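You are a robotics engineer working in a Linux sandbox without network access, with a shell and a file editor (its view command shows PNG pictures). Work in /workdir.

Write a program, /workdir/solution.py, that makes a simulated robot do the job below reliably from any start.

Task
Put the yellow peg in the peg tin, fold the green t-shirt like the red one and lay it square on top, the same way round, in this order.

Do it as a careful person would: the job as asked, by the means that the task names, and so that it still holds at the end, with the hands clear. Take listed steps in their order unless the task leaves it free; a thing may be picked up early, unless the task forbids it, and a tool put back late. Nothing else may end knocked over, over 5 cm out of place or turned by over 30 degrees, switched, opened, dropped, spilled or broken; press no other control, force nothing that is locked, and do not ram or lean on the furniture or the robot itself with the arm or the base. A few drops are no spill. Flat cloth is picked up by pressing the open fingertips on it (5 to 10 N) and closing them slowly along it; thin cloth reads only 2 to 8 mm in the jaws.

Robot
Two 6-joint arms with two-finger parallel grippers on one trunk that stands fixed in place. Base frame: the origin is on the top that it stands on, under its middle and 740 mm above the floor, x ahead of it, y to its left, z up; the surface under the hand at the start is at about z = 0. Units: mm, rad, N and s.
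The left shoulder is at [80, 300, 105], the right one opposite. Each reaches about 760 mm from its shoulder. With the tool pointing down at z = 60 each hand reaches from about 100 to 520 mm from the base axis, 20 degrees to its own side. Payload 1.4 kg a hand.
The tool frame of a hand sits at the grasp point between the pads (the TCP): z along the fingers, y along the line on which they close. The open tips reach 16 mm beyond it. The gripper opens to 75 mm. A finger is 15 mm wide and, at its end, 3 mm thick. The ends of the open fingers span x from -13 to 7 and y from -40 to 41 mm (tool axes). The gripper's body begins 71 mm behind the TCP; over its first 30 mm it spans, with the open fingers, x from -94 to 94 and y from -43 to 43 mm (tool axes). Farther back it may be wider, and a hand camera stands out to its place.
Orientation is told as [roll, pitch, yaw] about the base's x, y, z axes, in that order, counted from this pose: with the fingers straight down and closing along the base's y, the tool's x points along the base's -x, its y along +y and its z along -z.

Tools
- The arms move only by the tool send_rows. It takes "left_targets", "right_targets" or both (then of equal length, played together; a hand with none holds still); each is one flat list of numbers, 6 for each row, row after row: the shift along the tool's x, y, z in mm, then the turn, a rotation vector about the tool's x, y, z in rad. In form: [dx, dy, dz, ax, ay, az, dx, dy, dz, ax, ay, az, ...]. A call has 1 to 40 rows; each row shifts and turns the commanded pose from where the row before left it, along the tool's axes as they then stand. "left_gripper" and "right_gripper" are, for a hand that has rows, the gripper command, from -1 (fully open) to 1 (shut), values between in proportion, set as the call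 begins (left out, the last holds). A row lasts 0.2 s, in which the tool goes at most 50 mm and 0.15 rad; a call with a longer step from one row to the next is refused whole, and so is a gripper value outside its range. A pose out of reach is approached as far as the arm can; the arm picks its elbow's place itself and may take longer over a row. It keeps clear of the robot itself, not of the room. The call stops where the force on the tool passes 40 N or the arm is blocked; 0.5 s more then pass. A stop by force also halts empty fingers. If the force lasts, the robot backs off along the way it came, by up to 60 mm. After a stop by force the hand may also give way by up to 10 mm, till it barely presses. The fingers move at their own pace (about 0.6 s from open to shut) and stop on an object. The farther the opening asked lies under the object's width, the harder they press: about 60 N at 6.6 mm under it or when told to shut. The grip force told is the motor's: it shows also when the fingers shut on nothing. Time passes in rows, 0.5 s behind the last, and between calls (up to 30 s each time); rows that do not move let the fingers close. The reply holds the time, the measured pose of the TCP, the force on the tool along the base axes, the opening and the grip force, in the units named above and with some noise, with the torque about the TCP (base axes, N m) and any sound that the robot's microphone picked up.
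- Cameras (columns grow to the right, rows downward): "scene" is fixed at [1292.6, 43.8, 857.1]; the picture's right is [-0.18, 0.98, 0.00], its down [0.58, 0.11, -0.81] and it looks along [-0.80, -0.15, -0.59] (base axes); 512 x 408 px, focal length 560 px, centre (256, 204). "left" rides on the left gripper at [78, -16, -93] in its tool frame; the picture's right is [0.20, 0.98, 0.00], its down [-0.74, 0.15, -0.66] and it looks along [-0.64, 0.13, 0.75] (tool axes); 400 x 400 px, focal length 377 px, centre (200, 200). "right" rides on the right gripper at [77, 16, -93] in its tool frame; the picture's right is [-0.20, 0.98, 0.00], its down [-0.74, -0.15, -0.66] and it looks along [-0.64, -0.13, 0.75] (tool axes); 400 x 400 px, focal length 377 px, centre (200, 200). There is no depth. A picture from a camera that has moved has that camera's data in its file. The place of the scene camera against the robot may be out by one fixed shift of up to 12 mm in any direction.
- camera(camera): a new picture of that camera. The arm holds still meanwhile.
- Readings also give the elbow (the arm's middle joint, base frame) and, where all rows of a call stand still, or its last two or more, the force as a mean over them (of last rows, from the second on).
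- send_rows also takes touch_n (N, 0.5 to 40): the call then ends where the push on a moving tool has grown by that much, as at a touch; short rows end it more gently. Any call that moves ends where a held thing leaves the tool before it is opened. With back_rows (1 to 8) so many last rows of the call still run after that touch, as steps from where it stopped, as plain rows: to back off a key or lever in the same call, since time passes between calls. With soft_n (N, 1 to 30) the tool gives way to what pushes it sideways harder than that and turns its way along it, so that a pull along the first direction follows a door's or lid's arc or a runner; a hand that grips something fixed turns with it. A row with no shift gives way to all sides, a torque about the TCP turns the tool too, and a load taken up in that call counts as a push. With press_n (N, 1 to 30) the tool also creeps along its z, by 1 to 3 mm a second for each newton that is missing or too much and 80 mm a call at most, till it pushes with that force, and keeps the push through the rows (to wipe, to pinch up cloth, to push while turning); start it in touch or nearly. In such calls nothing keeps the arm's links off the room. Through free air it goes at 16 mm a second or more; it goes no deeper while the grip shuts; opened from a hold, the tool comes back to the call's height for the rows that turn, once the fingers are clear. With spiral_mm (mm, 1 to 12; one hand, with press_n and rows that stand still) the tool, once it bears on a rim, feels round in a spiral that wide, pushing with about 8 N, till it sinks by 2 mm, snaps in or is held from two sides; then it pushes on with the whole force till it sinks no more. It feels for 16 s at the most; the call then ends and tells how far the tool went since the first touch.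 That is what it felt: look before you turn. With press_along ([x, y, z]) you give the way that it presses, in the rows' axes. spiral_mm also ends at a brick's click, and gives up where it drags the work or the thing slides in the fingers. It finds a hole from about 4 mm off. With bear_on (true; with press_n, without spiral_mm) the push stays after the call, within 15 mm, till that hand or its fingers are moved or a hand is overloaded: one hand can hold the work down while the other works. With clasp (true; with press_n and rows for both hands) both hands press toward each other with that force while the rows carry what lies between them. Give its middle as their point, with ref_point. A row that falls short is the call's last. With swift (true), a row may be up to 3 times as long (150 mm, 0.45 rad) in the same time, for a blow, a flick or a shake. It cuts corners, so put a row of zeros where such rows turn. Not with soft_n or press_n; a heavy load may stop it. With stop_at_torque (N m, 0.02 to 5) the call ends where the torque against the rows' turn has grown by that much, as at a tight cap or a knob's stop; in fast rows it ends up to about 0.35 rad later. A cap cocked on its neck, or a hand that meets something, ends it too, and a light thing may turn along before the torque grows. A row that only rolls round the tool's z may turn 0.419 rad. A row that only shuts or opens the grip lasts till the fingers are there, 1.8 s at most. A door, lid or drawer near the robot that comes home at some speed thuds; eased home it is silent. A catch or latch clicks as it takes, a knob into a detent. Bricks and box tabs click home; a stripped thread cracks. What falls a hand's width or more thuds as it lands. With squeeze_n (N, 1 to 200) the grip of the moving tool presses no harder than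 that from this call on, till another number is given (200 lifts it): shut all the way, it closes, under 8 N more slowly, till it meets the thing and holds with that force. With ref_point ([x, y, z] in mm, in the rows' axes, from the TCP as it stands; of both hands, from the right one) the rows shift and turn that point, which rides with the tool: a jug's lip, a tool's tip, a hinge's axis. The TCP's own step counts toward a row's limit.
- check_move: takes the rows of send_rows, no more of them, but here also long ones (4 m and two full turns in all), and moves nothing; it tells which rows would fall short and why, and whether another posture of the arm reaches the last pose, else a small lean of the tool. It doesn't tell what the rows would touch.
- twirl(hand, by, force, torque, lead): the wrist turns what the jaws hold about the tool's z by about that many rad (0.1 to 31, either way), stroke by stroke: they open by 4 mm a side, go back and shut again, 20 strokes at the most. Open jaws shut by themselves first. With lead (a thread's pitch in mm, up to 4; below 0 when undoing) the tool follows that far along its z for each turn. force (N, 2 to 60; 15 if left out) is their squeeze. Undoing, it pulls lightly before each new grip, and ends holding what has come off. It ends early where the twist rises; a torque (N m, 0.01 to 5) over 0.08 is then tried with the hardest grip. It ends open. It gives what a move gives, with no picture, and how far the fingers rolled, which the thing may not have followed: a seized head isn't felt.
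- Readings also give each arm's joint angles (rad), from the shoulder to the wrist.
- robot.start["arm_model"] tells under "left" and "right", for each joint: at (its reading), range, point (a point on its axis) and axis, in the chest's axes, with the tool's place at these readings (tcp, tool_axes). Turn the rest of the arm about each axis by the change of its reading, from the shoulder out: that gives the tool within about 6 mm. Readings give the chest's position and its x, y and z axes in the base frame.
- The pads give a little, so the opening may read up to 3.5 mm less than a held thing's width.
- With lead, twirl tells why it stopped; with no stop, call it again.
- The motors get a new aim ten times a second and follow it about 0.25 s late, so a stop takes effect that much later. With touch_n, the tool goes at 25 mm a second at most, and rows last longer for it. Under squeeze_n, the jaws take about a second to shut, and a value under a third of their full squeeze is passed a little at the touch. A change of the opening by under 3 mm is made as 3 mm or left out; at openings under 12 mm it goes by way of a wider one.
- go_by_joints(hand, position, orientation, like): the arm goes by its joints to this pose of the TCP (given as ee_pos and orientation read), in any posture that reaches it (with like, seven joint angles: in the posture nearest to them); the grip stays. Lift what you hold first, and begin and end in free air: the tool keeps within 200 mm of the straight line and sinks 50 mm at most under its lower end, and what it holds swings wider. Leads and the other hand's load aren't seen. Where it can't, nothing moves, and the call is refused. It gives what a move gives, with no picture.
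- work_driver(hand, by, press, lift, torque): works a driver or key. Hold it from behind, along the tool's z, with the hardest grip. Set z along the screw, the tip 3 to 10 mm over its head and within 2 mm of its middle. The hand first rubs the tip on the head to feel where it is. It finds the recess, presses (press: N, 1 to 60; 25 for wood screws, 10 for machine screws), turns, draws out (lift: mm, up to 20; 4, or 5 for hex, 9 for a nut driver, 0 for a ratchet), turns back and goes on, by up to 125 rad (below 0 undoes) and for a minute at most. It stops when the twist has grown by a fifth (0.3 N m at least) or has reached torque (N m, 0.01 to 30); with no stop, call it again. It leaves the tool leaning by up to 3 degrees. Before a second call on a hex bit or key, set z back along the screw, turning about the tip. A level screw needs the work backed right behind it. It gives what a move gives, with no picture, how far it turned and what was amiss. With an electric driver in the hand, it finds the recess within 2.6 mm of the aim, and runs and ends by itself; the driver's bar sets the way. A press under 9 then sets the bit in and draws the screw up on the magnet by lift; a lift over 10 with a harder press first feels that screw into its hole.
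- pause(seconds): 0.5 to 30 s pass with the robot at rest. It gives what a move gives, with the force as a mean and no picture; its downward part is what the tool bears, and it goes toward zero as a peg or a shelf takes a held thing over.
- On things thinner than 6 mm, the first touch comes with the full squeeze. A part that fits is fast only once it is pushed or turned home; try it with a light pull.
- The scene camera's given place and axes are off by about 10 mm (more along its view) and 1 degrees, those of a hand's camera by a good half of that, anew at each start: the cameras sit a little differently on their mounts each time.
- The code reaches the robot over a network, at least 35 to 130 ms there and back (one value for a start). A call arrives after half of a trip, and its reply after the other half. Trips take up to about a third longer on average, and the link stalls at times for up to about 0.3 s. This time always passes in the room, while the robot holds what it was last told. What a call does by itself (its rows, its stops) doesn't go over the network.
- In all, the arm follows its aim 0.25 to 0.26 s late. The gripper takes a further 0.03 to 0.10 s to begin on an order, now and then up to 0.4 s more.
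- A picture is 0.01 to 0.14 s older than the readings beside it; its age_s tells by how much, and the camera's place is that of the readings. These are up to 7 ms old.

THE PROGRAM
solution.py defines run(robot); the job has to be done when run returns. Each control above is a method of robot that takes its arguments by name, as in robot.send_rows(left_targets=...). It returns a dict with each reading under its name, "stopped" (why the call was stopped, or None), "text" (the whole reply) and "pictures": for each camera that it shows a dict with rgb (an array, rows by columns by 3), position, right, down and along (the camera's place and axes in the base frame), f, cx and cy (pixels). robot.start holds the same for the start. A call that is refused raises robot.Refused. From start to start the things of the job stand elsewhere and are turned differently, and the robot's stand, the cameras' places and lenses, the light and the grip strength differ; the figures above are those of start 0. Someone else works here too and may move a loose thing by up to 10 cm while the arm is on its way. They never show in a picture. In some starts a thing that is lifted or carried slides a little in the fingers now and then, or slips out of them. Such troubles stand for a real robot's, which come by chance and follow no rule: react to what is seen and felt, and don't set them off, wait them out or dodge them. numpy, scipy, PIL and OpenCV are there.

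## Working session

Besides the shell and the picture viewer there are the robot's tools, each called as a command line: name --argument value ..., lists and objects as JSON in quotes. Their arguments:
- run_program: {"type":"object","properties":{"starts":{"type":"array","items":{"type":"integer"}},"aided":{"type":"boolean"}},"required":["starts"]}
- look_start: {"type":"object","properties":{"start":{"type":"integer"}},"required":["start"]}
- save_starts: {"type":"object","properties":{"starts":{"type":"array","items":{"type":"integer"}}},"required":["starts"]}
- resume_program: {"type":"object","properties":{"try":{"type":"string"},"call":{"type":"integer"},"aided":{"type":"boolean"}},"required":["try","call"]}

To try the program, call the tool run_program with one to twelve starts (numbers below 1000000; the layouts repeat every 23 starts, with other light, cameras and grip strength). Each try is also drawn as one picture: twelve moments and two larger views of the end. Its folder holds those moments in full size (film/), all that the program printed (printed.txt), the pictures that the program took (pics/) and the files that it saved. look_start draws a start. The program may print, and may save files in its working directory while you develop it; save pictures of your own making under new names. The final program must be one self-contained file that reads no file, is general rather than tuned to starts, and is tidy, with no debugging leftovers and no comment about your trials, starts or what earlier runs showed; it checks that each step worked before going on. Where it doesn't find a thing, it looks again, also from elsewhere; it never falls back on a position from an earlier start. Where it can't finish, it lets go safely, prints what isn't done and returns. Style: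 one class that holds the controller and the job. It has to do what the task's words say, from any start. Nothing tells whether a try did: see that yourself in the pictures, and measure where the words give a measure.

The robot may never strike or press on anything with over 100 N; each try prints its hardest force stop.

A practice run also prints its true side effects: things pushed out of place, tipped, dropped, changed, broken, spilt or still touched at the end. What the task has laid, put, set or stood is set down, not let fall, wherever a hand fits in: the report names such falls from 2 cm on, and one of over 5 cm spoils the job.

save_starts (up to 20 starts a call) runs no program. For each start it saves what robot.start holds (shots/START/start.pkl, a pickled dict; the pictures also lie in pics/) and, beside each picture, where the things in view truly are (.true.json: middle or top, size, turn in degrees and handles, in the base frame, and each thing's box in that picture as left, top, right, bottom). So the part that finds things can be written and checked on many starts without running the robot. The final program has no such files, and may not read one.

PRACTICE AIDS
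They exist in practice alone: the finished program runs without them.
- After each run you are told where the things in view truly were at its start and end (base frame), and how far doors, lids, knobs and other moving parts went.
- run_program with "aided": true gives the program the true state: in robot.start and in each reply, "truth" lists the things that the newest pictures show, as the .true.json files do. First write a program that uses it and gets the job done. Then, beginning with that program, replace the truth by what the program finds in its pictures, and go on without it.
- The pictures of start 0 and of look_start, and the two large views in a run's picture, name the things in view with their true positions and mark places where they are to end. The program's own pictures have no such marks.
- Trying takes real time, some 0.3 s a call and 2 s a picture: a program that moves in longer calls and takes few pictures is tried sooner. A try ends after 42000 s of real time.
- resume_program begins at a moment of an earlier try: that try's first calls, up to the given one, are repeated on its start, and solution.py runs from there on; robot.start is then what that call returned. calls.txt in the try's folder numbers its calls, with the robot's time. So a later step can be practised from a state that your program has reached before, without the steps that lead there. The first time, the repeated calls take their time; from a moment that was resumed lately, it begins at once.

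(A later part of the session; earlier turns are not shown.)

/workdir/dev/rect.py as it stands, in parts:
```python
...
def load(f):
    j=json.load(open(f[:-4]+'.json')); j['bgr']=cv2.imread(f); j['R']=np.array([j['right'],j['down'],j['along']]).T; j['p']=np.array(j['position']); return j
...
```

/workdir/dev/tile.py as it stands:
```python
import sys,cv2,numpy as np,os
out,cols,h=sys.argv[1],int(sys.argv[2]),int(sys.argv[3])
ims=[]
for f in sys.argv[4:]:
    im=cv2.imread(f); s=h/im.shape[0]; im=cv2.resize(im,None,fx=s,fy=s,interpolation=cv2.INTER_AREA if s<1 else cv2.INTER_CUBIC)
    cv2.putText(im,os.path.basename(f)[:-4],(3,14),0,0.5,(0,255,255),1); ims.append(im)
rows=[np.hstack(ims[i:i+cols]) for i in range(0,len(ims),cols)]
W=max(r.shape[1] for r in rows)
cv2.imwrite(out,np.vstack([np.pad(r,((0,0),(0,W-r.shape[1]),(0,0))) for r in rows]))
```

run_program --starts '[3,26,49,72,95,118,141,164,187,210,233,256]' --aided true

```text
start 3: the program ran to its end; ended at 95 s after 53 calls; force stops 0; side effects: none; picture: runs/010_start3/film.png
truly, at the start (base frame, mm): yellow peg middle [563.0, -205.0, 8.0], turned -58.0 degrees; camp tin top [492.0, -324.0, 4.0], turned 95.0 degrees; green t-shirt middle [296.0, 48.0, 2.0], its own corners (two of the hem, then the upper outer ends) [[532.0, 208.0, 2.0], [523.0, -125.0, 2.0], [174.0, -201.0, 3.0], [189.0, 303.0, 2.0]], the middle of its top edge [93.0, 54.0, 2.0], 100% lying open; dolly peg middle [487.0, -343.0, 12.0], turned 5.0 degrees; peg tin middle [492.0, -324.0, 18.0], turned 95.0 degrees; dolly peg middle [501.0, -361.0, 12.0], turned -175.0 degrees; folded red t-shirt middle [444.0, 461.0, 31.0], turned 104.0 degrees; folded blue t-shirt middle [442.0, 463.0, 10.0], turned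 102.0 degrees; lamp battery middle [270.0, -620.0, 141.0], turned 94.0 degrees; battery charger middle [440.0, -680.0, 150.0], turned -90.0 degrees; lamp battery middle [270.0, -700.0, 141.0], turned 97.0 degrees
truly, at the end (base frame, mm): yellow peg middle [563.0, -205.0, 8.0], turned -58.0 degrees; camp tin top [492.0, -324.0, 4.0], turned 95.0 degrees; green t-shirt middle [371.0, 55.0, 27.0], its own corners (two of the hem, then the upper outer ends) [[410.0, 108.0, 10.0], [439.0, -13.0, 9.0], [372.0, 56.0, 34.0], [355.0, 81.0, 48.0]], the middle of its top edge [489.0, 53.0, 5.0], 20% lying open; folded red t-shirt middle [444.0, 461.0, 31.0], turned 104.0 degrees; folded blue t-shirt middle [442.0, 463.0, 10.0], turned 102.0 degrees

start 26: the program ran to its end; ended at 94 s after 53 calls; force stops 0; side effects: none; picture: runs/010_start26/film.png
truly, at the start (base frame, mm): yellow peg middle [563.0, -205.0, 8.0], turned -58.0 degrees; camp tin top [492.0, -324.0, 4.0], turned 95.0 degrees; green t-shirt middle [296.0, 48.0, 2.0], its own corners (two of the hem, then the upper outer ends) [[532.0, 208.0, 2.0], [523.0, -125.0, 2.0], [174.0, -201.0, 3.0], [189.0, 303.0, 2.0]], the middle of its top edge [93.0, 54.0, 2.0], 100% lying open; dolly peg middle [487.0, -343.0, 12.0], turned 5.0 degrees; peg tin middle [492.0, -324.0, 18.0], turned 95.0 degrees; dolly peg middle [501.0, -361.0, 12.0], turned -175.0 degrees; folded red t-shirt middle [444.0, 461.0, 31.0], turned 104.0 degrees; folded blue t-shirt middle [442.0, 463.0, 10.0], turned 102.0 degrees; lamp battery middle [270.0, -620.0, 141.0], turned 94.0 degrees; battery charger middle [440.0, -680.0, 150.0], turned -90.0 degrees; lamp battery middle [270.0, -700.0, 141.0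], turned 97.0 degrees
truly, at the end (base frame, mm): yellow peg middle [563.0, -205.0, 8.0], turned -58.0 degrees; camp tin top [492.0, -324.0, 4.0], turned 95.0 degrees; green t-shirt middle [411.0, 431.0, 66.0], its own corners (two of the hem, then the upper outer ends) [[408.0, 342.0, 30.0], [422.0, 356.0, 49.0], [365.0, 423.0, 55.0], [388.0, 370.0, 74.0]], the middle of its top edge [323.0, 429.0, 45.0], 22% lying open; folded red t-shirt middle [444.0, 461.0, 31.0], turned 104.0 degrees; folded blue t-shirt middle [442.0, 463.0, 10.0], turned 102.0 degrees

start 49: the program ran to its end; ended at 98 s after 53 calls; force stops 0; side effects: none; picture: runs/010_start49/film.png
truly, at the start (base frame, mm): yellow peg middle [563.0, -205.0, 8.0], turned -58.0 degrees; camp tin top [492.0, -324.0, 4.0], turned 95.0 degrees; green t-shirt middle [296.0, 48.0, 2.0], its own corners (two of the hem, then the upper outer ends) [[532.0, 208.0, 2.0], [523.0, -125.0, 2.0], [174.0, -201.0, 3.0], [189.0, 303.0, 2.0]], the middle of its top edge [93.0, 54.0, 2.0], 100% lying open; dolly peg middle [487.0, -343.0, 12.0], turned 5.0 degrees; peg tin middle [492.0, -324.0, 18.0], turned 95.0 degrees; dolly peg middle [501.0, -361.0, 12.0], turned -175.0 degrees; folded red t-shirt middle [444.0, 461.0, 31.0], turned 104.0 degrees; folded blue t-shirt middle [442.0, 463.0, 10.0], turned 102.0 degrees; lamp battery middle [270.0, -620.0, 141.0], turned 94.0 degrees
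truly, at the end (base frame, mm): yellow peg middle [563.0, -205.0, 8.0], turned -58.0 degrees; camp tin top [492.0, -324.0, 4.0], turned 95.0 degrees; green t-shirt middle [428.0, 454.0, 62.0], its own corners (two of the hem, then the upper outer ends) [[366.0, 332.0, 34.0], [408.0, 347.0, 45.0], [386.0, 432.0, 54.0], [385.0, 436.0, 71.0]], the middle of its top edge [337.0, 458.0, 59.0], 25% lying open; folded red t-shirt middle [444.0, 461.0, 31.0], turned 104.0 degrees; folded blue t-shirt middle [442.0, 463.0, 10.0], turned 102.0 degrees

start 72: the program ran to its end; ended at 88 s after 50 calls; force stops 0; side effects: none; picture: runs/010_start72/film.png
truly, at the start (base frame, mm): yellow peg middle [563.0, -205.0, 8.0], turned -58.0 degrees; camp tin top [492.0, -324.0, 4.0], turned 95.0 degrees; green t-shirt middle [296.0, 48.0, 2.0], its own corners (two of the hem, then the upper outer ends) [[532.0, 208.0, 2.0], [523.0, -125.0, 2.0], [174.0, -201.0, 3.0], [189.0, 303.0, 2.0]], the middle of its top edge [93.0, 54.0, 2.0], 100% lying open; dolly peg middle [487.0, -343.0, 12.0], turned 5.0 degrees; peg tin middle [492.0, -324.0, 18.0], turned 95.0 degrees; dolly peg middle [501.0, -361.0, 12.0], turned -175.0 degrees; folded red t-shirt middle [444.0, 461.0, 31.0], turned 104.0 degrees; folded blue t-shirt middle [442.0, 463.0, 10.0], turned 102.0 degrees; lamp battery middle [270.0, -620.0, 141.0], turned 94.0 degrees; battery charger middle [440.0, -680.0, 150.0], turned -90.0 degrees; battery charger power button middle [482.0, -728.0, 183.0], slid to -0.0 (shut 0.0, open 3.0)
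truly, at the end (base frame, mm): yellow peg middle [563.0, -205.0, 8.0], turned -58.0 degrees; camp tin top [492.0, -324.0, 4.0], turned 95.0 degrees; green t-shirt middle [449.0, 444.0, 63.0], its own corners (two of the hem, then the upper outer ends) [[345.0, 379.0, 76.0], [374.0, 369.0, 45.0], [438.0, 453.0, 61.0], [438.0, 384.0, 42.0]], the middle of its top edge [372.0, 445.0, 81.0], 22% lying open; folded red t-shirt middle [444.0, 461.0, 31.0], turned 104.0 degrees; folded blue t-shirt middle [442.0, 463.0, 10.0], turned 102.0 degrees
truly, parts that move: battery charger power button slides from 0 (shut) to 3 (open) mm: -0 at the start, -0 to -0 on the way, -0 at the end

start 95: the program ran to its end; ended at 88 s after 53 calls; force stops 0; side effects: none; picture: runs/010_start95/film.png
truly, at the start (base frame, mm): yellow peg middle [563.0, -205.0, 8.0], turned -58.0 degrees; camp tin top [492.0, -324.0, 4.0], turned 95.0 degrees; green t-shirt middle [296.0, 48.0, 2.0], its own corners (two of the hem, then the upper outer ends) [[532.0, 208.0, 2.0], [523.0, -125.0, 2.0], [174.0, -201.0, 3.0], [189.0, 303.0, 2.0]], the middle of its top edge [93.0, 54.0, 2.0], 100% lying open; dolly peg middle [487.0, -343.0, 12.0], turned 5.0 degrees; peg tin middle [492.0, -324.0, 18.0], turned 95.0 degrees; dolly peg middle [501.0, -361.0, 12.0], turned -175.0 degrees; folded red t-shirt middle [444.0, 461.0, 31.0], turned 104.0 degrees; folded blue t-shirt middle [442.0, 463.0, 10.0], turned 102.0 degrees
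truly, at the end (base frame, mm): yellow peg middle [563.0, -205.0, 8.0], turned -58.0 degrees; camp tin top [492.0, -324.0, 4.0], turned 95.0 degrees; green t-shirt middle [453.0, 472.0, 60.0], its own corners (two of the hem, then the upper outer ends) [[465.0, 370.0, 32.0], [365.0, 490.0, 43.0], [424.0, 404.0, 43.0], [388.0, 468.0, 50.0]], the middle of its top edge [376.0, 434.0, 47.0], 27% lying open; folded red t-shirt middle [444.0, 461.0, 31.0], turned 104.0 degrees; folded blue t-shirt middle [442.0, 463.0, 10.0], turned 102.0 degrees

start 118: the program ran to its end; ended at 90 s after 53 calls; force stops 0; side effects: none; picture: runs/010_start118/film.png
truly, at the start (base frame, mm): yellow peg middle [563.0, -205.0, 8.0], turned -58.0 degrees; camp tin top [492.0, -324.0, 4.0], turned 95.0 degrees; green t-shirt middle [296.0, 48.0, 2.0], its own corners (two of the hem, then the upper outer ends) [[532.0, 208.0, 2.0], [523.0, -125.0, 2.0], [174.0, -201.0, 3.0], [189.0, 303.0, 2.0]], the middle of its top edge [93.0, 54.0, 2.0], 100% lying open; dolly peg middle [487.0, -343.0, 12.0], turned 5.0 degrees; peg tin middle [492.0, -324.0, 18.0], turned 95.0 degrees; dolly peg middle [501.0, -361.0, 12.0], turned -175.0 degrees; folded red t-shirt middle [444.0, 461.0, 31.0], turned 104.0 degrees; folded blue t-shirt middle [442.0, 463.0, 10.0], turned 102.0 degrees; lamp battery middle [270.0, -620.0, 141.0], turned 94.0 degrees; battery charger middle [440.0, -680.0, 150.0], turned -90.0 degrees
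truly, at the end (base frame, mm): yellow peg middle [563.0, -205.0, 8.0], turned -58.0 degrees; camp tin top [492.0, -324.0, 4.0], turned 95.0 degrees; green t-shirt middle [448.0, 450.0, 61.0], its own corners (two of the hem, then the upper outer ends) [[408.0, 383.0, 55.0], [370.0, 454.0, 43.0], [395.0, 392.0, 43.0], [381.0, 455.0, 53.0]], the middle of its top edge [374.0, 396.0, 57.0], 24% lying open; folded red t-shirt middle [444.0, 461.0, 31.0], turned 104.0 degrees; folded blue t-shirt middle [442.0, 463.0, 10.0], turned 102.0 degrees

start 141: the program ran to its end; ended at 91 s after 53 calls; force stops 0; side effects: none; picture: runs/010_start141/film.png
truly, at the start (base frame, mm): yellow peg middle [563.0, -205.0, 8.0], turned -58.0 degrees; camp tin top [492.0, -324.0, 4.0], turned 95.0 degrees; green t-shirt middle [296.0, 48.0, 2.0], its own corners (two of the hem, then the upper outer ends) [[532.0, 208.0, 2.0], [523.0, -125.0, 2.0], [174.0, -201.0, 3.0], [189.0, 303.0, 2.0]], the middle of its top edge [93.0, 54.0, 2.0], 100% lying open; dolly peg middle [487.0, -343.0, 12.0], turned 5.0 degrees; peg tin middle [492.0, -324.0, 18.0], turned 95.0 degrees; dolly peg middle [501.0, -361.0, 12.0], turned -175.0 degrees; folded red t-shirt middle [444.0, 461.0, 31.0], turned 104.0 degrees; folded blue t-shirt middle [442.0, 463.0, 10.0], turned 102.0 degrees
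truly, at the end (base frame, mm): yellow peg middle [563.0, -205.0, 8.0], turned -58.0 degrees; camp tin top [492.0, -324.0, 4.0], turned 95.0 degrees; green t-shirt middle [438.0, 459.0, 62.0], its own corners (two of the hem, then the upper outer ends) [[388.0, 348.0, 35.0], [326.0, 470.0, 43.0], [402.0, 418.0, 43.0], [372.0, 455.0, 52.0]], the middle of its top edge [367.0, 434.0, 45.0], 27% lying open; folded red t-shirt middle [444.0, 461.0, 31.0], turned 104.0 degrees; folded blue t-shirt middle [442.0, 463.0, 10.0], turned 102.0 degrees

start 164: the program ran to its end; ended at 84 s after 50 calls; force stops 0; side effects: none; picture: runs/010_start164/film.png
truly, at the start (base frame, mm): yellow peg middle [563.0, -205.0, 8.0], turned -58.0 degrees; camp tin top [492.0, -324.0, 4.0], turned 95.0 degrees; green t-shirt middle [296.0, 48.0, 2.0], its own corners (two of the hem, then the upper outer ends) [[532.0, 208.0, 2.0], [523.0, -125.0, 2.0], [174.0, -201.0, 3.0], [189.0, 303.0, 2.0]], the middle of its top edge [93.0, 54.0, 2.0], 100% lying open; dolly peg middle [487.0, -343.0, 12.0], turned 5.0 degrees; peg tin middle [492.0, -324.0, 18.0], turned 95.0 degrees; dolly peg middle [501.0, -361.0, 12.0], turned -175.0 degrees; folded red t-shirt middle [444.0, 461.0, 31.0], turned 104.0 degrees; folded blue t-shirt middle [442.0, 463.0, 10.0], turned 102.0 degrees; kitchen scale tare button middle [65.0, -594.0, 139.0], slid to -0.0 (shut 0.0, open 2.0)
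truly, at the end (base frame, mm): yellow peg middle [563.0, -205.0, 8.0], turned -58.0 degrees; camp tin top [492.0, -324.0, 4.0], turned 95.0 degrees; green t-shirt middle [454.0, 457.0, 59.0], its own corners (two of the hem, then the upper outer ends) [[403.0, 375.0, 54.0], [341.0, 476.0, 43.0], [438.0, 389.0, 71.0], [405.0, 465.0, 54.0]], the middle of its top edge [356.0, 414.0, 55.0], 26% lying open; folded red t-shirt middle [444.0, 461.0, 31.0], turned 104.0 degrees; folded blue t-shirt middle [442.0, 463.0, 10.0], turned 102.0 degrees
truly, parts that move: kitchen scale tare button slides from 0 (shut) to 2 (open) mm: -0 at the start, -0 to -0 on the way, -0 at the end

start 187: the program ran to its end; ended at 93 s after 50 calls; force stops 0; side effects: none; picture: runs/010_start187/film.png
truly, at the start (base frame, mm): yellow peg middle [563.0, -205.0, 8.0], turned -58.0 degrees; camp tin top [492.0, -324.0, 4.0], turned 95.0 degrees; green t-shirt middle [296.0, 48.0, 2.0], its own corners (two of the hem, then the upper outer ends) [[532.0, 208.0, 2.0], [523.0, -125.0, 2.0], [174.0, -201.0, 3.0], [189.0, 303.0, 2.0]], the middle of its top edge [93.0, 54.0, 2.0], 100% lying open; dolly peg middle [487.0, -343.0, 12.0], turned 5.0 degrees; peg tin middle [492.0, -324.0, 18.0], turned 95.0 degrees; dolly peg middle [501.0, -361.0, 12.0], turned -175.0 degrees; folded red t-shirt middle [444.0, 461.0, 31.0], turned 104.0 degrees; folded blue t-shirt middle [442.0, 463.0, 10.0], turned 102.0 degrees; battery charger middle [440.0, -680.0, 150.0], turned -90.0 degrees
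truly, at the end (base frame, mm): yellow peg middle [563.0, -205.0, 8.0], turned -58.0 degrees; camp tin top [492.0, -324.0, 4.0], turned 95.0 degrees; green t-shirt middle [465.0, 458.0, 60.0], its own corners (two of the hem, then the upper outer ends) [[364.0, 394.0, 60.0], [362.0, 447.0, 50.0], [526.0, 438.0, 50.0], [429.0, 496.0, 67.0]], the middle of its top edge [359.0, 432.0, 70.0], 23% lying open; folded red t-shirt middle [444.0, 461.0, 31.0], turned 104.0 degrees; folded blue t-shirt middle [442.0, 463.0, 10.0], turned 102.0 degrees

start 210: the program ran to its end; ended at 86 s after 50 calls; force stops 0; side effects: none; picture: runs/010_start210/film.png
truly, at the start (base frame, mm): yellow peg middle [563.0, -205.0, 8.0], turned -58.0 degrees; camp tin top [492.0, -324.0, 4.0], turned 95.0 degrees; green t-shirt middle [296.0, 48.0, 2.0], its own corners (two of the hem, then the upper outer ends) [[532.0, 208.0, 2.0], [523.0, -125.0, 2.0], [174.0, -201.0, 3.0], [189.0, 303.0, 2.0]], the middle of its top edge [93.0, 54.0, 2.0], 100% lying open; dolly peg middle [487.0, -343.0, 12.0], turned 5.0 degrees; peg tin middle [492.0, -324.0, 18.0], turned 95.0 degrees; dolly peg middle [501.0, -361.0, 12.0], turned -175.0 degrees; folded red t-shirt middle [444.0, 461.0, 31.0], turned 104.0 degrees; folded blue t-shirt middle [442.0, 463.0, 10.0], turned 102.0 degrees; lamp battery middle [270.0, -620.0, 141.0], turned 94.0 degrees; battery charger middle [440.0, -680.0, 150.0], turned -90.0 degrees; lamp battery middle [270.0, -700.0, 141.0], turned 97.0 degrees
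truly, at the end (base frame, mm): yellow peg middle [563.0, -205.0, 8.0], turned -58.0 degrees; camp tin top [492.0, -324.0, 4.0], turned 95.0 degrees; green t-shirt middle [454.0, 453.0, 60.0], its own corners (two of the hem, then the upper outer ends) [[357.0, 370.0, 43.0], [366.0, 391.0, 43.0], [398.0, 458.0, 51.0], [455.0, 384.0, 42.0]], the middle of its top edge [372.0, 463.0, 67.0], 26% lying open; folded red t-shirt middle [444.0, 461.0, 31.0], turned 104.0 degrees; folded blue t-shirt middle [442.0, 463.0, 10.0], turned 102.0 degrees

start 233: the program ran to its end; ended at 91 s after 53 calls; force stops 0; side effects: none; picture: runs/010_start233/film.png
truly, at the start (base frame, mm): yellow peg middle [563.0, -205.0, 8.0], turned -58.0 degrees; camp tin top [492.0, -324.0, 4.0], turned 95.0 degrees; green t-shirt middle [296.0, 48.0, 2.0], its own corners (two of the hem, then the upper outer ends) [[532.0, 208.0, 2.0], [523.0, -125.0, 2.0], [174.0, -201.0, 3.0], [189.0, 303.0, 2.0]], the middle of its top edge [93.0, 54.0, 2.0], 100% lying open; dolly peg middle [487.0, -343.0, 12.0], turned 5.0 degrees; peg tin middle [492.0, -324.0, 18.0], turned 95.0 degrees; dolly peg middle [501.0, -361.0, 12.0], turned -175.0 degrees; folded red t-shirt middle [444.0, 461.0, 31.0], turned 104.0 degrees; folded blue t-shirt middle [442.0, 463.0, 10.0], turned 102.0 degrees; lamp battery middle [270.0, -620.0, 141.0], turned 94.0 degrees; lamp battery middle [270.0, -700.0, 141.0], turned 97.0 degrees
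truly, at the end (base frame, mm): yellow peg middle [563.0, -205.0, 8.0], turned -58.0 degrees; camp tin top [492.0, -324.0, 4.0], turned 95.0 degrees; green t-shirt middle [421.0, 441.0, 63.0], its own corners (two of the hem, then the upper outer ends) [[357.0, 338.0, 31.0], [406.0, 351.0, 40.0], [403.0, 406.0, 66.0], [384.0, 450.0, 49.0]], the middle of its top edge [332.0, 442.0, 50.0], 26% lying open; folded red t-shirt middle [444.0, 461.0, 31.0], turned 104.0 degrees; folded blue t-shirt middle [442.0, 463.0, 10.0], turned 102.0 degrees

start 256: the program ran to its end; ended at 84 s after 50 calls; force stops 0; side effects: none; picture: runs/010_start256/film.png
truly, at the start (base frame, mm): yellow peg middle [563.0, -205.0, 8.0], turned -58.0 degrees; camp tin top [492.0, -324.0, 4.0], turned 95.0 degrees; green t-shirt middle [296.0, 48.0, 2.0], its own corners (two of the hem, then the upper outer ends) [[532.0, 208.0, 2.0], [523.0, -125.0, 2.0], [174.0, -201.0, 3.0], [189.0, 303.0, 2.0]], the middle of its top edge [93.0, 54.0, 2.0], 100% lying open; dolly peg middle [487.0, -343.0, 12.0], turned 5.0 degrees; peg tin middle [492.0, -324.0, 18.0], turned 95.0 degrees; dolly peg middle [501.0, -361.0, 12.0], turned -175.0 degrees; folded red t-shirt middle [444.0, 461.0, 31.0], turned 104.0 degrees; folded blue t-shirt middle [442.0, 463.0, 10.0], turned 102.0 degrees
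truly, at the end (base frame, mm): yellow peg middle [563.0, -205.0, 8.0], turned -58.0 degrees; camp tin top [492.0, -324.0, 4.0], turned 95.0 degrees; green t-shirt middle [445.0, 452.0, 63.0], its own corners (two of the hem, then the upper outer ends) [[380.0, 364.0, 44.0], [318.0, 472.0, 37.0], [420.0, 426.0, 51.0], [438.0, 441.0, 69.0]], the middle of its top edge [368.0, 422.0, 44.0], 26% lying open; folded red t-shirt middle [444.0, 461.0, 31.0], turned 104.0 degrees; folded blue t-shirt middle [442.0, 463.0, 10.0], turned 102.0 degrees
```

```bash
cd /workdir; ls runs/010_start26/pics; cat runs/010_start26/out.txt | cut -c1-200; S="3 26 49 72 95 118 141 164 187 210 233 256"; python3 dev/tile.py view/t.png 4 400 $(for s in $S; do ls runs/010_start$s/pics/*left.png | tail -1; done)
```

```text
000_left.json
000_left.png
000_right.json
000_right.png
000_scene.json
000_scene.png
003_right.json
003_right.png
005_left.json
005_left.png
009_right.json
009_right.png
013_right.json
013_right.png
017_left.json
017_left.png
020_right.json
020_right.png
023_left.json
023_left.png
027_left.json
027_left.png
032_right.json
032_right.png
034_left.json
034_left.png
038_right.json
038_right.png
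039_scene.json
039_scene.png
041_right.json
041_right.png
045_right.json
045_right.png
046_scene.json
046_scene.png
048_left.json
048_left.png
051_right.json
051_right.png
053_right.json
053_right.png
054_scene.json
054_scene.png
057_right.json
057_right.png
058_scene.json
058_scene.png
060_right.json
060_right.png
061_scene.json
061_scene.png
065_left.json
065_left.png
066_scene.json
066_scene.png
#1 t=6.1 w=24 view right tip [224.6 -81.8 396.8] err [ 0.9  2.5 -1. ] [ 0.3  0.8 -0.2] F [-0.1, 1.2, 3.6] gap 75.1 
   shirt [[532.0, 208.0, 2.0], [523.0, -125.0, 2.0], [174.0, -201.0, 3.0], [189.0, 303.0, 2.0]] neck [93.0, 54.0, 2.0] top 8.0 open 1.0
!! time: 8.7 | left_ee_pos: [234.5, 275.3, 20.4] | left_orientation: [-0.007, -0.145, -0.028] | left_contact_force: [0.8, 0.3, 2.4] | left_ft_torque: [-0.05, 0.03, -0.03] | left_finger_gap: 35.9 | lef
#3 t=8.7 w=90 approach left tip [239.8 275.    5. ] err [ 1.3 -0.8 13. ] [-0.4 -0.3 -0. ] F [0.8, 0.3, 2.4] gap 35.9 
#5 t=11.2 w=297 close left tip [240.  274.5   5.3] err [ 1.5 -1.3 14.1] [-0.5 -0.4  0.1] F [0.8, -0.6, 3.5] gap 1.6 
#6 t=12.9 w=401 arc left tip [212.2  39.7  26.6] err [-2.2  4.3 10.6] [ 0.   0.2 -0.1] F [-1.1, 4.4, -0.8] gap 1.6 
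#8 t=14.8 w=506 release left tip [212.4 -27.4  80.8] err [-0.3  2.2 10.8] [-0.3  0.1 -0.2] F [-1.7, 6.1, -2.5] gap 17.8 
#9 t=17.9 w=520 away left tip [330.9 381.3 141. ] err [ 1.   1.2 11. ] [ 0.3  0.4 -0.2] F [3.6, -0.7, 2.8] gap 17.8 
   shirt [[526.0, 93.0, 8.0], [516.0, -118.0, 2.0], [170.0, -188.0, 2.0], [225.0, 68.0, 26.0]] neck [95.0, 68.0, 2.0] top 37.0 open 0.8
frame [95. 68.] -2.9
#11 t=23.6 w=541 down right tip [ 301.1 -249.8  134.1] err [0.9 0.2 4. ] [-0.4 -0.5  0.5] F [0.0, 1.2, 1.8] gap 75.1 
#12 t=27.1 w=554 view left tip [207.7 108.7 394.2] err [3.8 1.5 7.6] [ 0.8 -0.   0.5] F [0.9, 1.6, -4.8] gap 17.8 
#14 t=29.4 w=590 approach right tip [ 223.8 -162.4    2.5] err [ 1.3  2.1 10.5] [ 0.7 -0.1  0.2] F [0.6, -0.2, 10.4] gap 35.9 
#16 t=31.1 w=705 close right tip [ 227.  -154.6    2.6] err [ 4.4  9.3 11.4] [ 2.6 -0.5  0.4] F [-0.3, -0.4, 10.3] gap 2.2 
#17 t=32.8 w=797 arc right tip [215.2  73.3  19.1] err [-2.3 -3.6  3.2] [0.  0.3 0.4] F [-2.2, -7.0, -0.6] gap 2.2 
#19 t=34.8 w=896 release right tip [222.6 142.   73.2] err [ 1.7 -0.   3.2] [0.7 0.1 0.2] F [-0.1, -1.7, -0.4] gap 18.1 
#20 t=38.6 w=913 away right tip [ 331.1 -379.5  129.2] err [ 1.2  0.5 -0.7] [-0.1  0.7 -0.1] F [4.1, -0.3, 2.9] gap 18.1 
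   shirt [[523.0, 90.0, 8.0], [519.0, 2.0, 8.0], [182.0, 76.0, 43.0], [221.0, 74.0, 7.0]] neck [95.0, 53.0, 2.0] top 45.0 open 0.55
frame [95. 53.] -0.9
#22 t=42.2 w=924 down left tip [299.1 327.5 145.1] err [-1.1 -2.3 15. ] [-0.7 -0.7 -0.1] F [0.4, -1.0, 2.4] gap 17.8 
#23 t=47.9 w=942 view right tip [224.6 -95.8 364.8] err [ 0.5  2.8 -3.7] [-0.1  0.7 -0.2] F [-0.4, 1.3, 0.8] gap 18.1 
#25 t=51.8 w=966 approach left tip [104.3  51.1   9.9] err [-0.7 -1.6 17.9] [-0.6  0.3  0.4] F [-0.5, 0.4, 8.7] gap 39.7 
#27 t=58.1 w=1222 close left tip [108.   50.3   9.7] err [ 2.7 -2.4 18.5] [-0.6 -0.9  0.2] F [0.4, 1.6, 6.8] gap 2.4 
#28 t=61.0 w=1320 arc left tip [413.1  46.6 109.3] err [-3.2 -1.2 11.2] [ 0.2 -0.4 -0.1] F [-5.2, 3.7, -3.0] gap 2.4 
#31 t=62.8 w=1394 arc left tip [516.3  44.4  38.5] err [-3.6 -1.6 14.5] [ 0.2  0.  -0.1] F [-10.4, 5.2, -3.4] gap 2.4 
#33 t=64.7 w=1441 release left tip [563.1  45.2  81.4] err [-1.6 -0.3  1.5] [ 0.7  1.  -0. ] F [-8.0, 3.3, -4.0] gap 18.4 
#34 t=67.7 w=1451 away left tip [331.  378.4 140.6] err [ 1.1 -1.4 10.6] [-0.3  0.5 -0.7] F [1.5, 0.2, 1.5] gap 18.4 
   shirt [[519.0, 89.0, 8.0], [516.0, 3.0, 8.0], [422.0, 52.0, 5.0], [400.0, 72.0, 15.0]] neck [498.0, 44.0, 8.0] top 62.0 open 0.26
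{'name': 'green t-shirt', 'centre': [415.0, 51.0, 17.0], 'corners': [[324.0, -42.0, 8.0], [515.0, -49.0, 2.0], [520.0, 142.0, 2.0], [332.0, 146.0, 13.0]], 'top_z': 62.0, 'own_corners': [[519.0, 89.0, 
#37 t=71.8 w=1489 approach left tip [316.5  48.2  21.4] err [-0.4 -1.  16.8] [-0.8  0.3  0.2] F [-0.8, 0.0, 5.4] gap 50.2 
#39 t=73.5 w=1559 close left tip [317.4  49.6  18.4] err [ 0.4  0.3 14.6] [-0.3 -0.3  0.2] F [-1.4, 1.7, 2.1] gap 1.9 
#41 t=76.6 w=1687 lift left tip [427.4  42.3 282.7] err [ 0.2 -5.1 12.5] [-0.7 -0.7  0.1] F [-7.6, 4.4, -8.9] gap 1.9 
#44 t=82.5 w=1887 turn left tip [312.4 428.2 283.3] err [-0.5 -0.1  8.4] [ 0.3  0.8 -0.9] F [2.5, -0.1, 3.8] gap 1.9 
#47 t=85.5 w=1986 lay left tip [541.6 485.8  67.7] err [-3.3 -0.4 15.7] [-0.1 -0.  -0.3] F [0.7, 1.1, 1.4] gap 1.9 
#50 t=87.3 w=2026 release left tip [586.5 499.3  94.7] err [-2.5  2.1 -5.1] [-0.5  2.1  0.1] F [10.9, 5.4, 2.2] gap 23.8 
#51 t=94.0 w=2043 view left tip [274.9 418.  365.8] err [ 0.3 -0.5 10.4] [-0.5 -0.3 -0.1] F [1.4, -2.4, 5.2] gap 23.8 
   shirt [[408.0, 342.0, 30.0], [422.0, 356.0, 49.0], [365.0, 423.0, 55.0], [388.0, 370.0, 74.0]] neck [323.0, 429.0, 45.0] top 108.0 open 0.22
{'name': 'green t-shirt', 'centre': [411.0, 431.0, 66.0], 'corners': [[307.0, 480.0, 46.0], [345.0, 349.0, 16.0], [538.0, 442.0, 56.0], [532.0, 496.0, 61.0]], 'top_z': 108.0, 'own_corners': [[408.0, 3
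```

View /workdir/view/t.png

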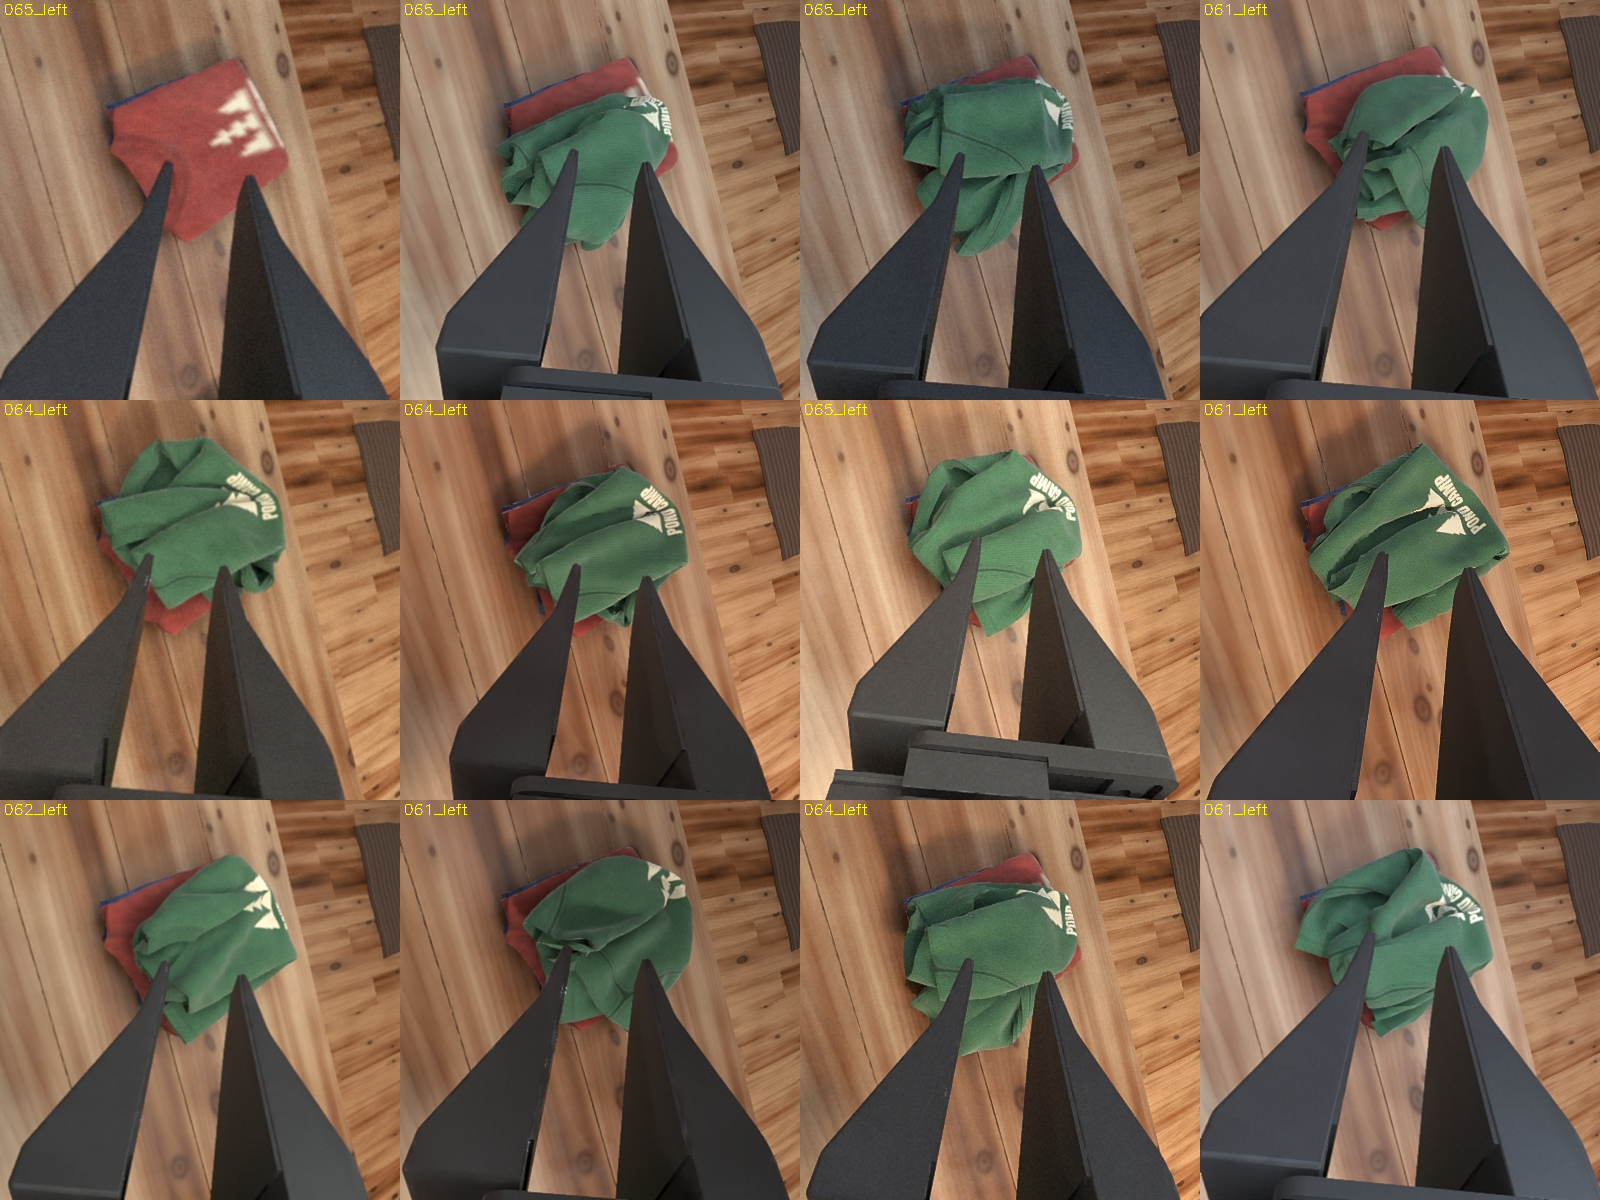

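```bash
cd /workdir; S="3 26 49 72 95 118 141 164 187 210 233 256"; python3 dev/tile.py view/t.png 4 400 $(for s in $S; do ls runs/010_start$s/pics/*right.png | sed -n 5p; done); python3 dev/tile.py view/t2.png 4 400 $(for s in $S; do ls runs/010_start$s/pics/*right.png | tail -5 | head -1; done); grep -h '!!' runs/010_start*/out.txt | wc -l; python3 - <<'E'
import pickle
L=pickle.load(open('/workdir/runs/010_start26/log.pkl','rb'))
print(L[2]['r']['text'])
E
```

```text
17
time: 8.7
left_ee_pos: [234.5, 275.3, 20.4]
left_orientation: [-0.007, -0.145, -0.028]
left_contact_force: [0.8, 0.3, 2.4]
left_ft_torque: [-0.05, 0.03, -0.03]
left_finger_gap: 35.9
left_gripper_force: 0.0
left_joint angles: [0.124, -0.264, 0.0, 2.463, 0.798, 1.578, 0.096]
left_elbow: [11.0, 306.0, 360.1]
left hand out of reach, approached as far as the arm can: row 9 (row 9: the arm would meet the robot's body; short by 10.0 mm and 0.0 rad)
right_ee_pos: [214.8, -88.4, 407.9]
right_orientation: [-0.533, 0.864, 2.979]
right_contact_force: [0.6, 1.2, 1.2]
right_ft_torque: [0.02, 0.07, 0.02]
right_finger_gap: 75.1
right_gripper_force: 0.1
right_joint angles: [1.536, -0.368, 0.0, 1.41, 1.456, 2.365, -1.972]
right_elbow: [57.0, -375.1, 351.1]
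left joints allow a turn about the tool's z of: [0.0, -2.094]
chest position: [-0.0, 0.1, 104.9]
chest axes: [[1.0, 0.0, 0.0], [0.0, 1.0, 0.0], [0.0, 0.0, 1.0]]
```

View /workdir/view/t2.png

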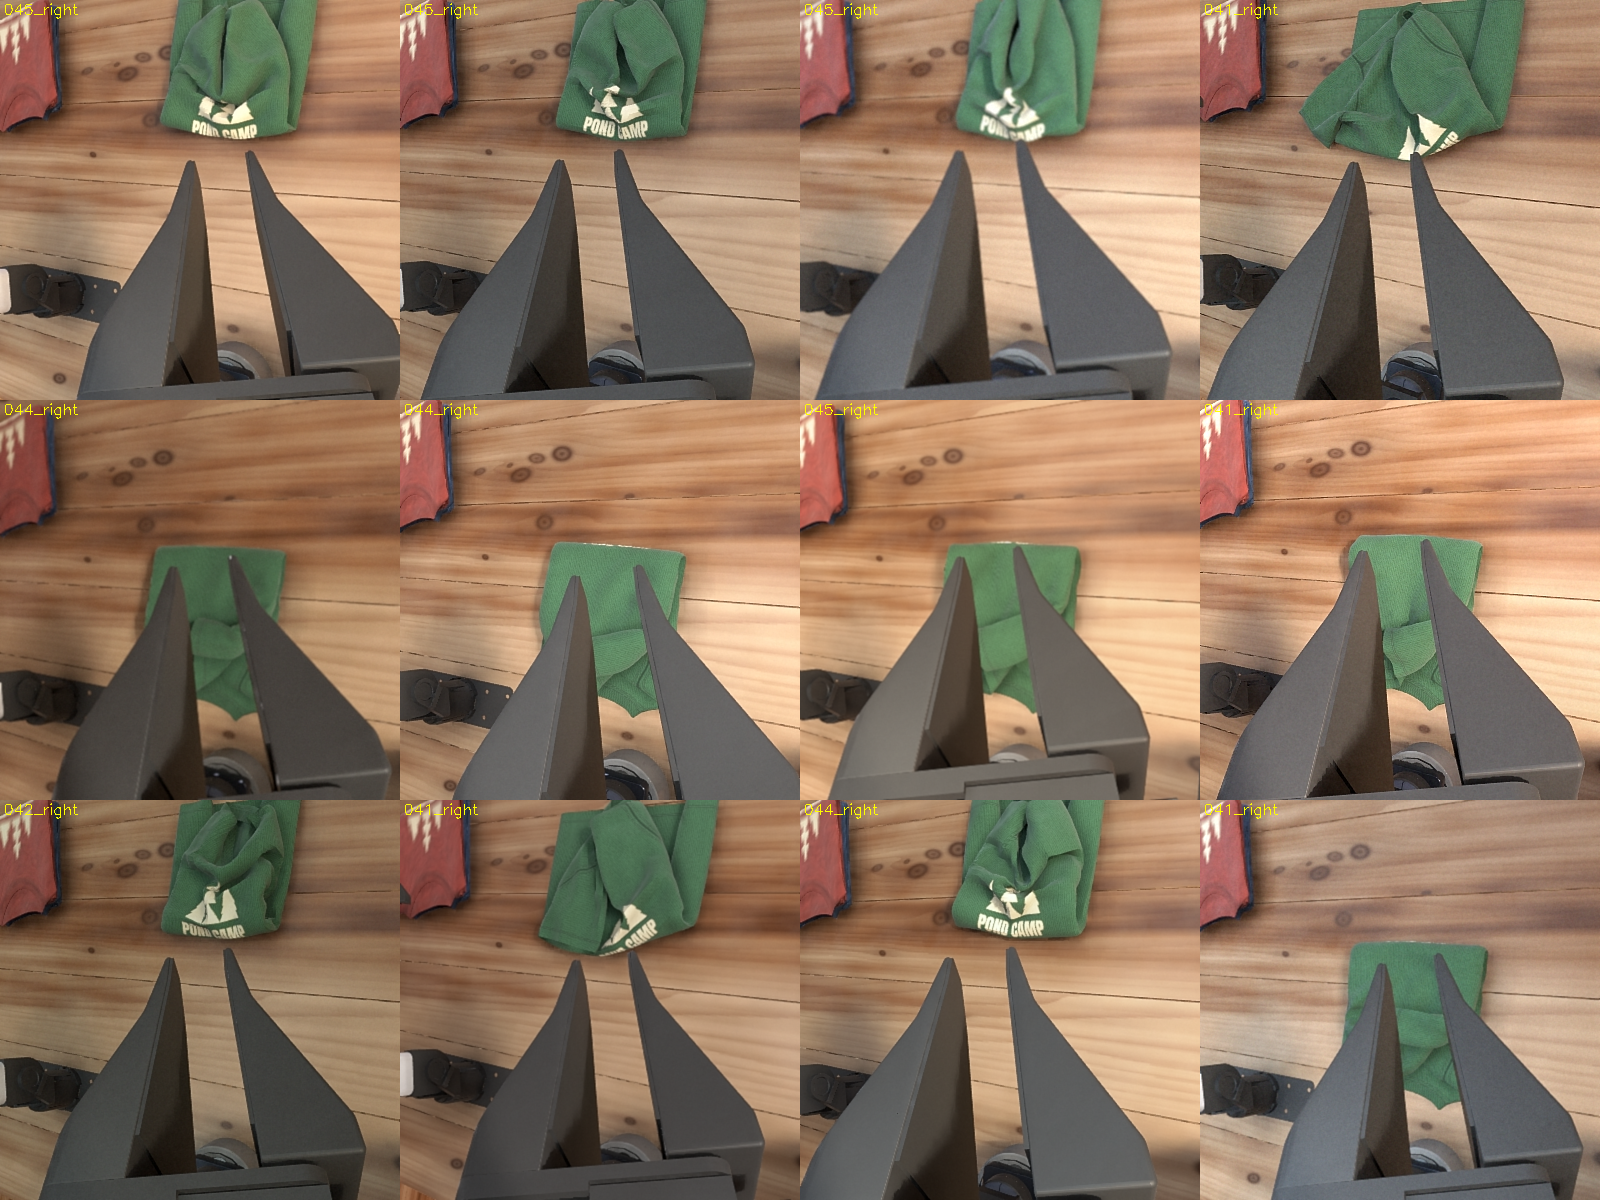

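```bash
cd /workdir; python3 - <<'E'
import glob,cv2,numpy as np
rows=[]
for s in (26,95,141):
    F=sorted(glob.glob(f'runs/010_start{s}/pics/*scene.png'))[1:]
    rows.append(np.hstack([cv2.resize(cv2.imread(f),(512,408)) for f in F[:4]]))
cv2.imwrite('view/t.png',np.vstack(rows))
E
```

```text
(no output)
```

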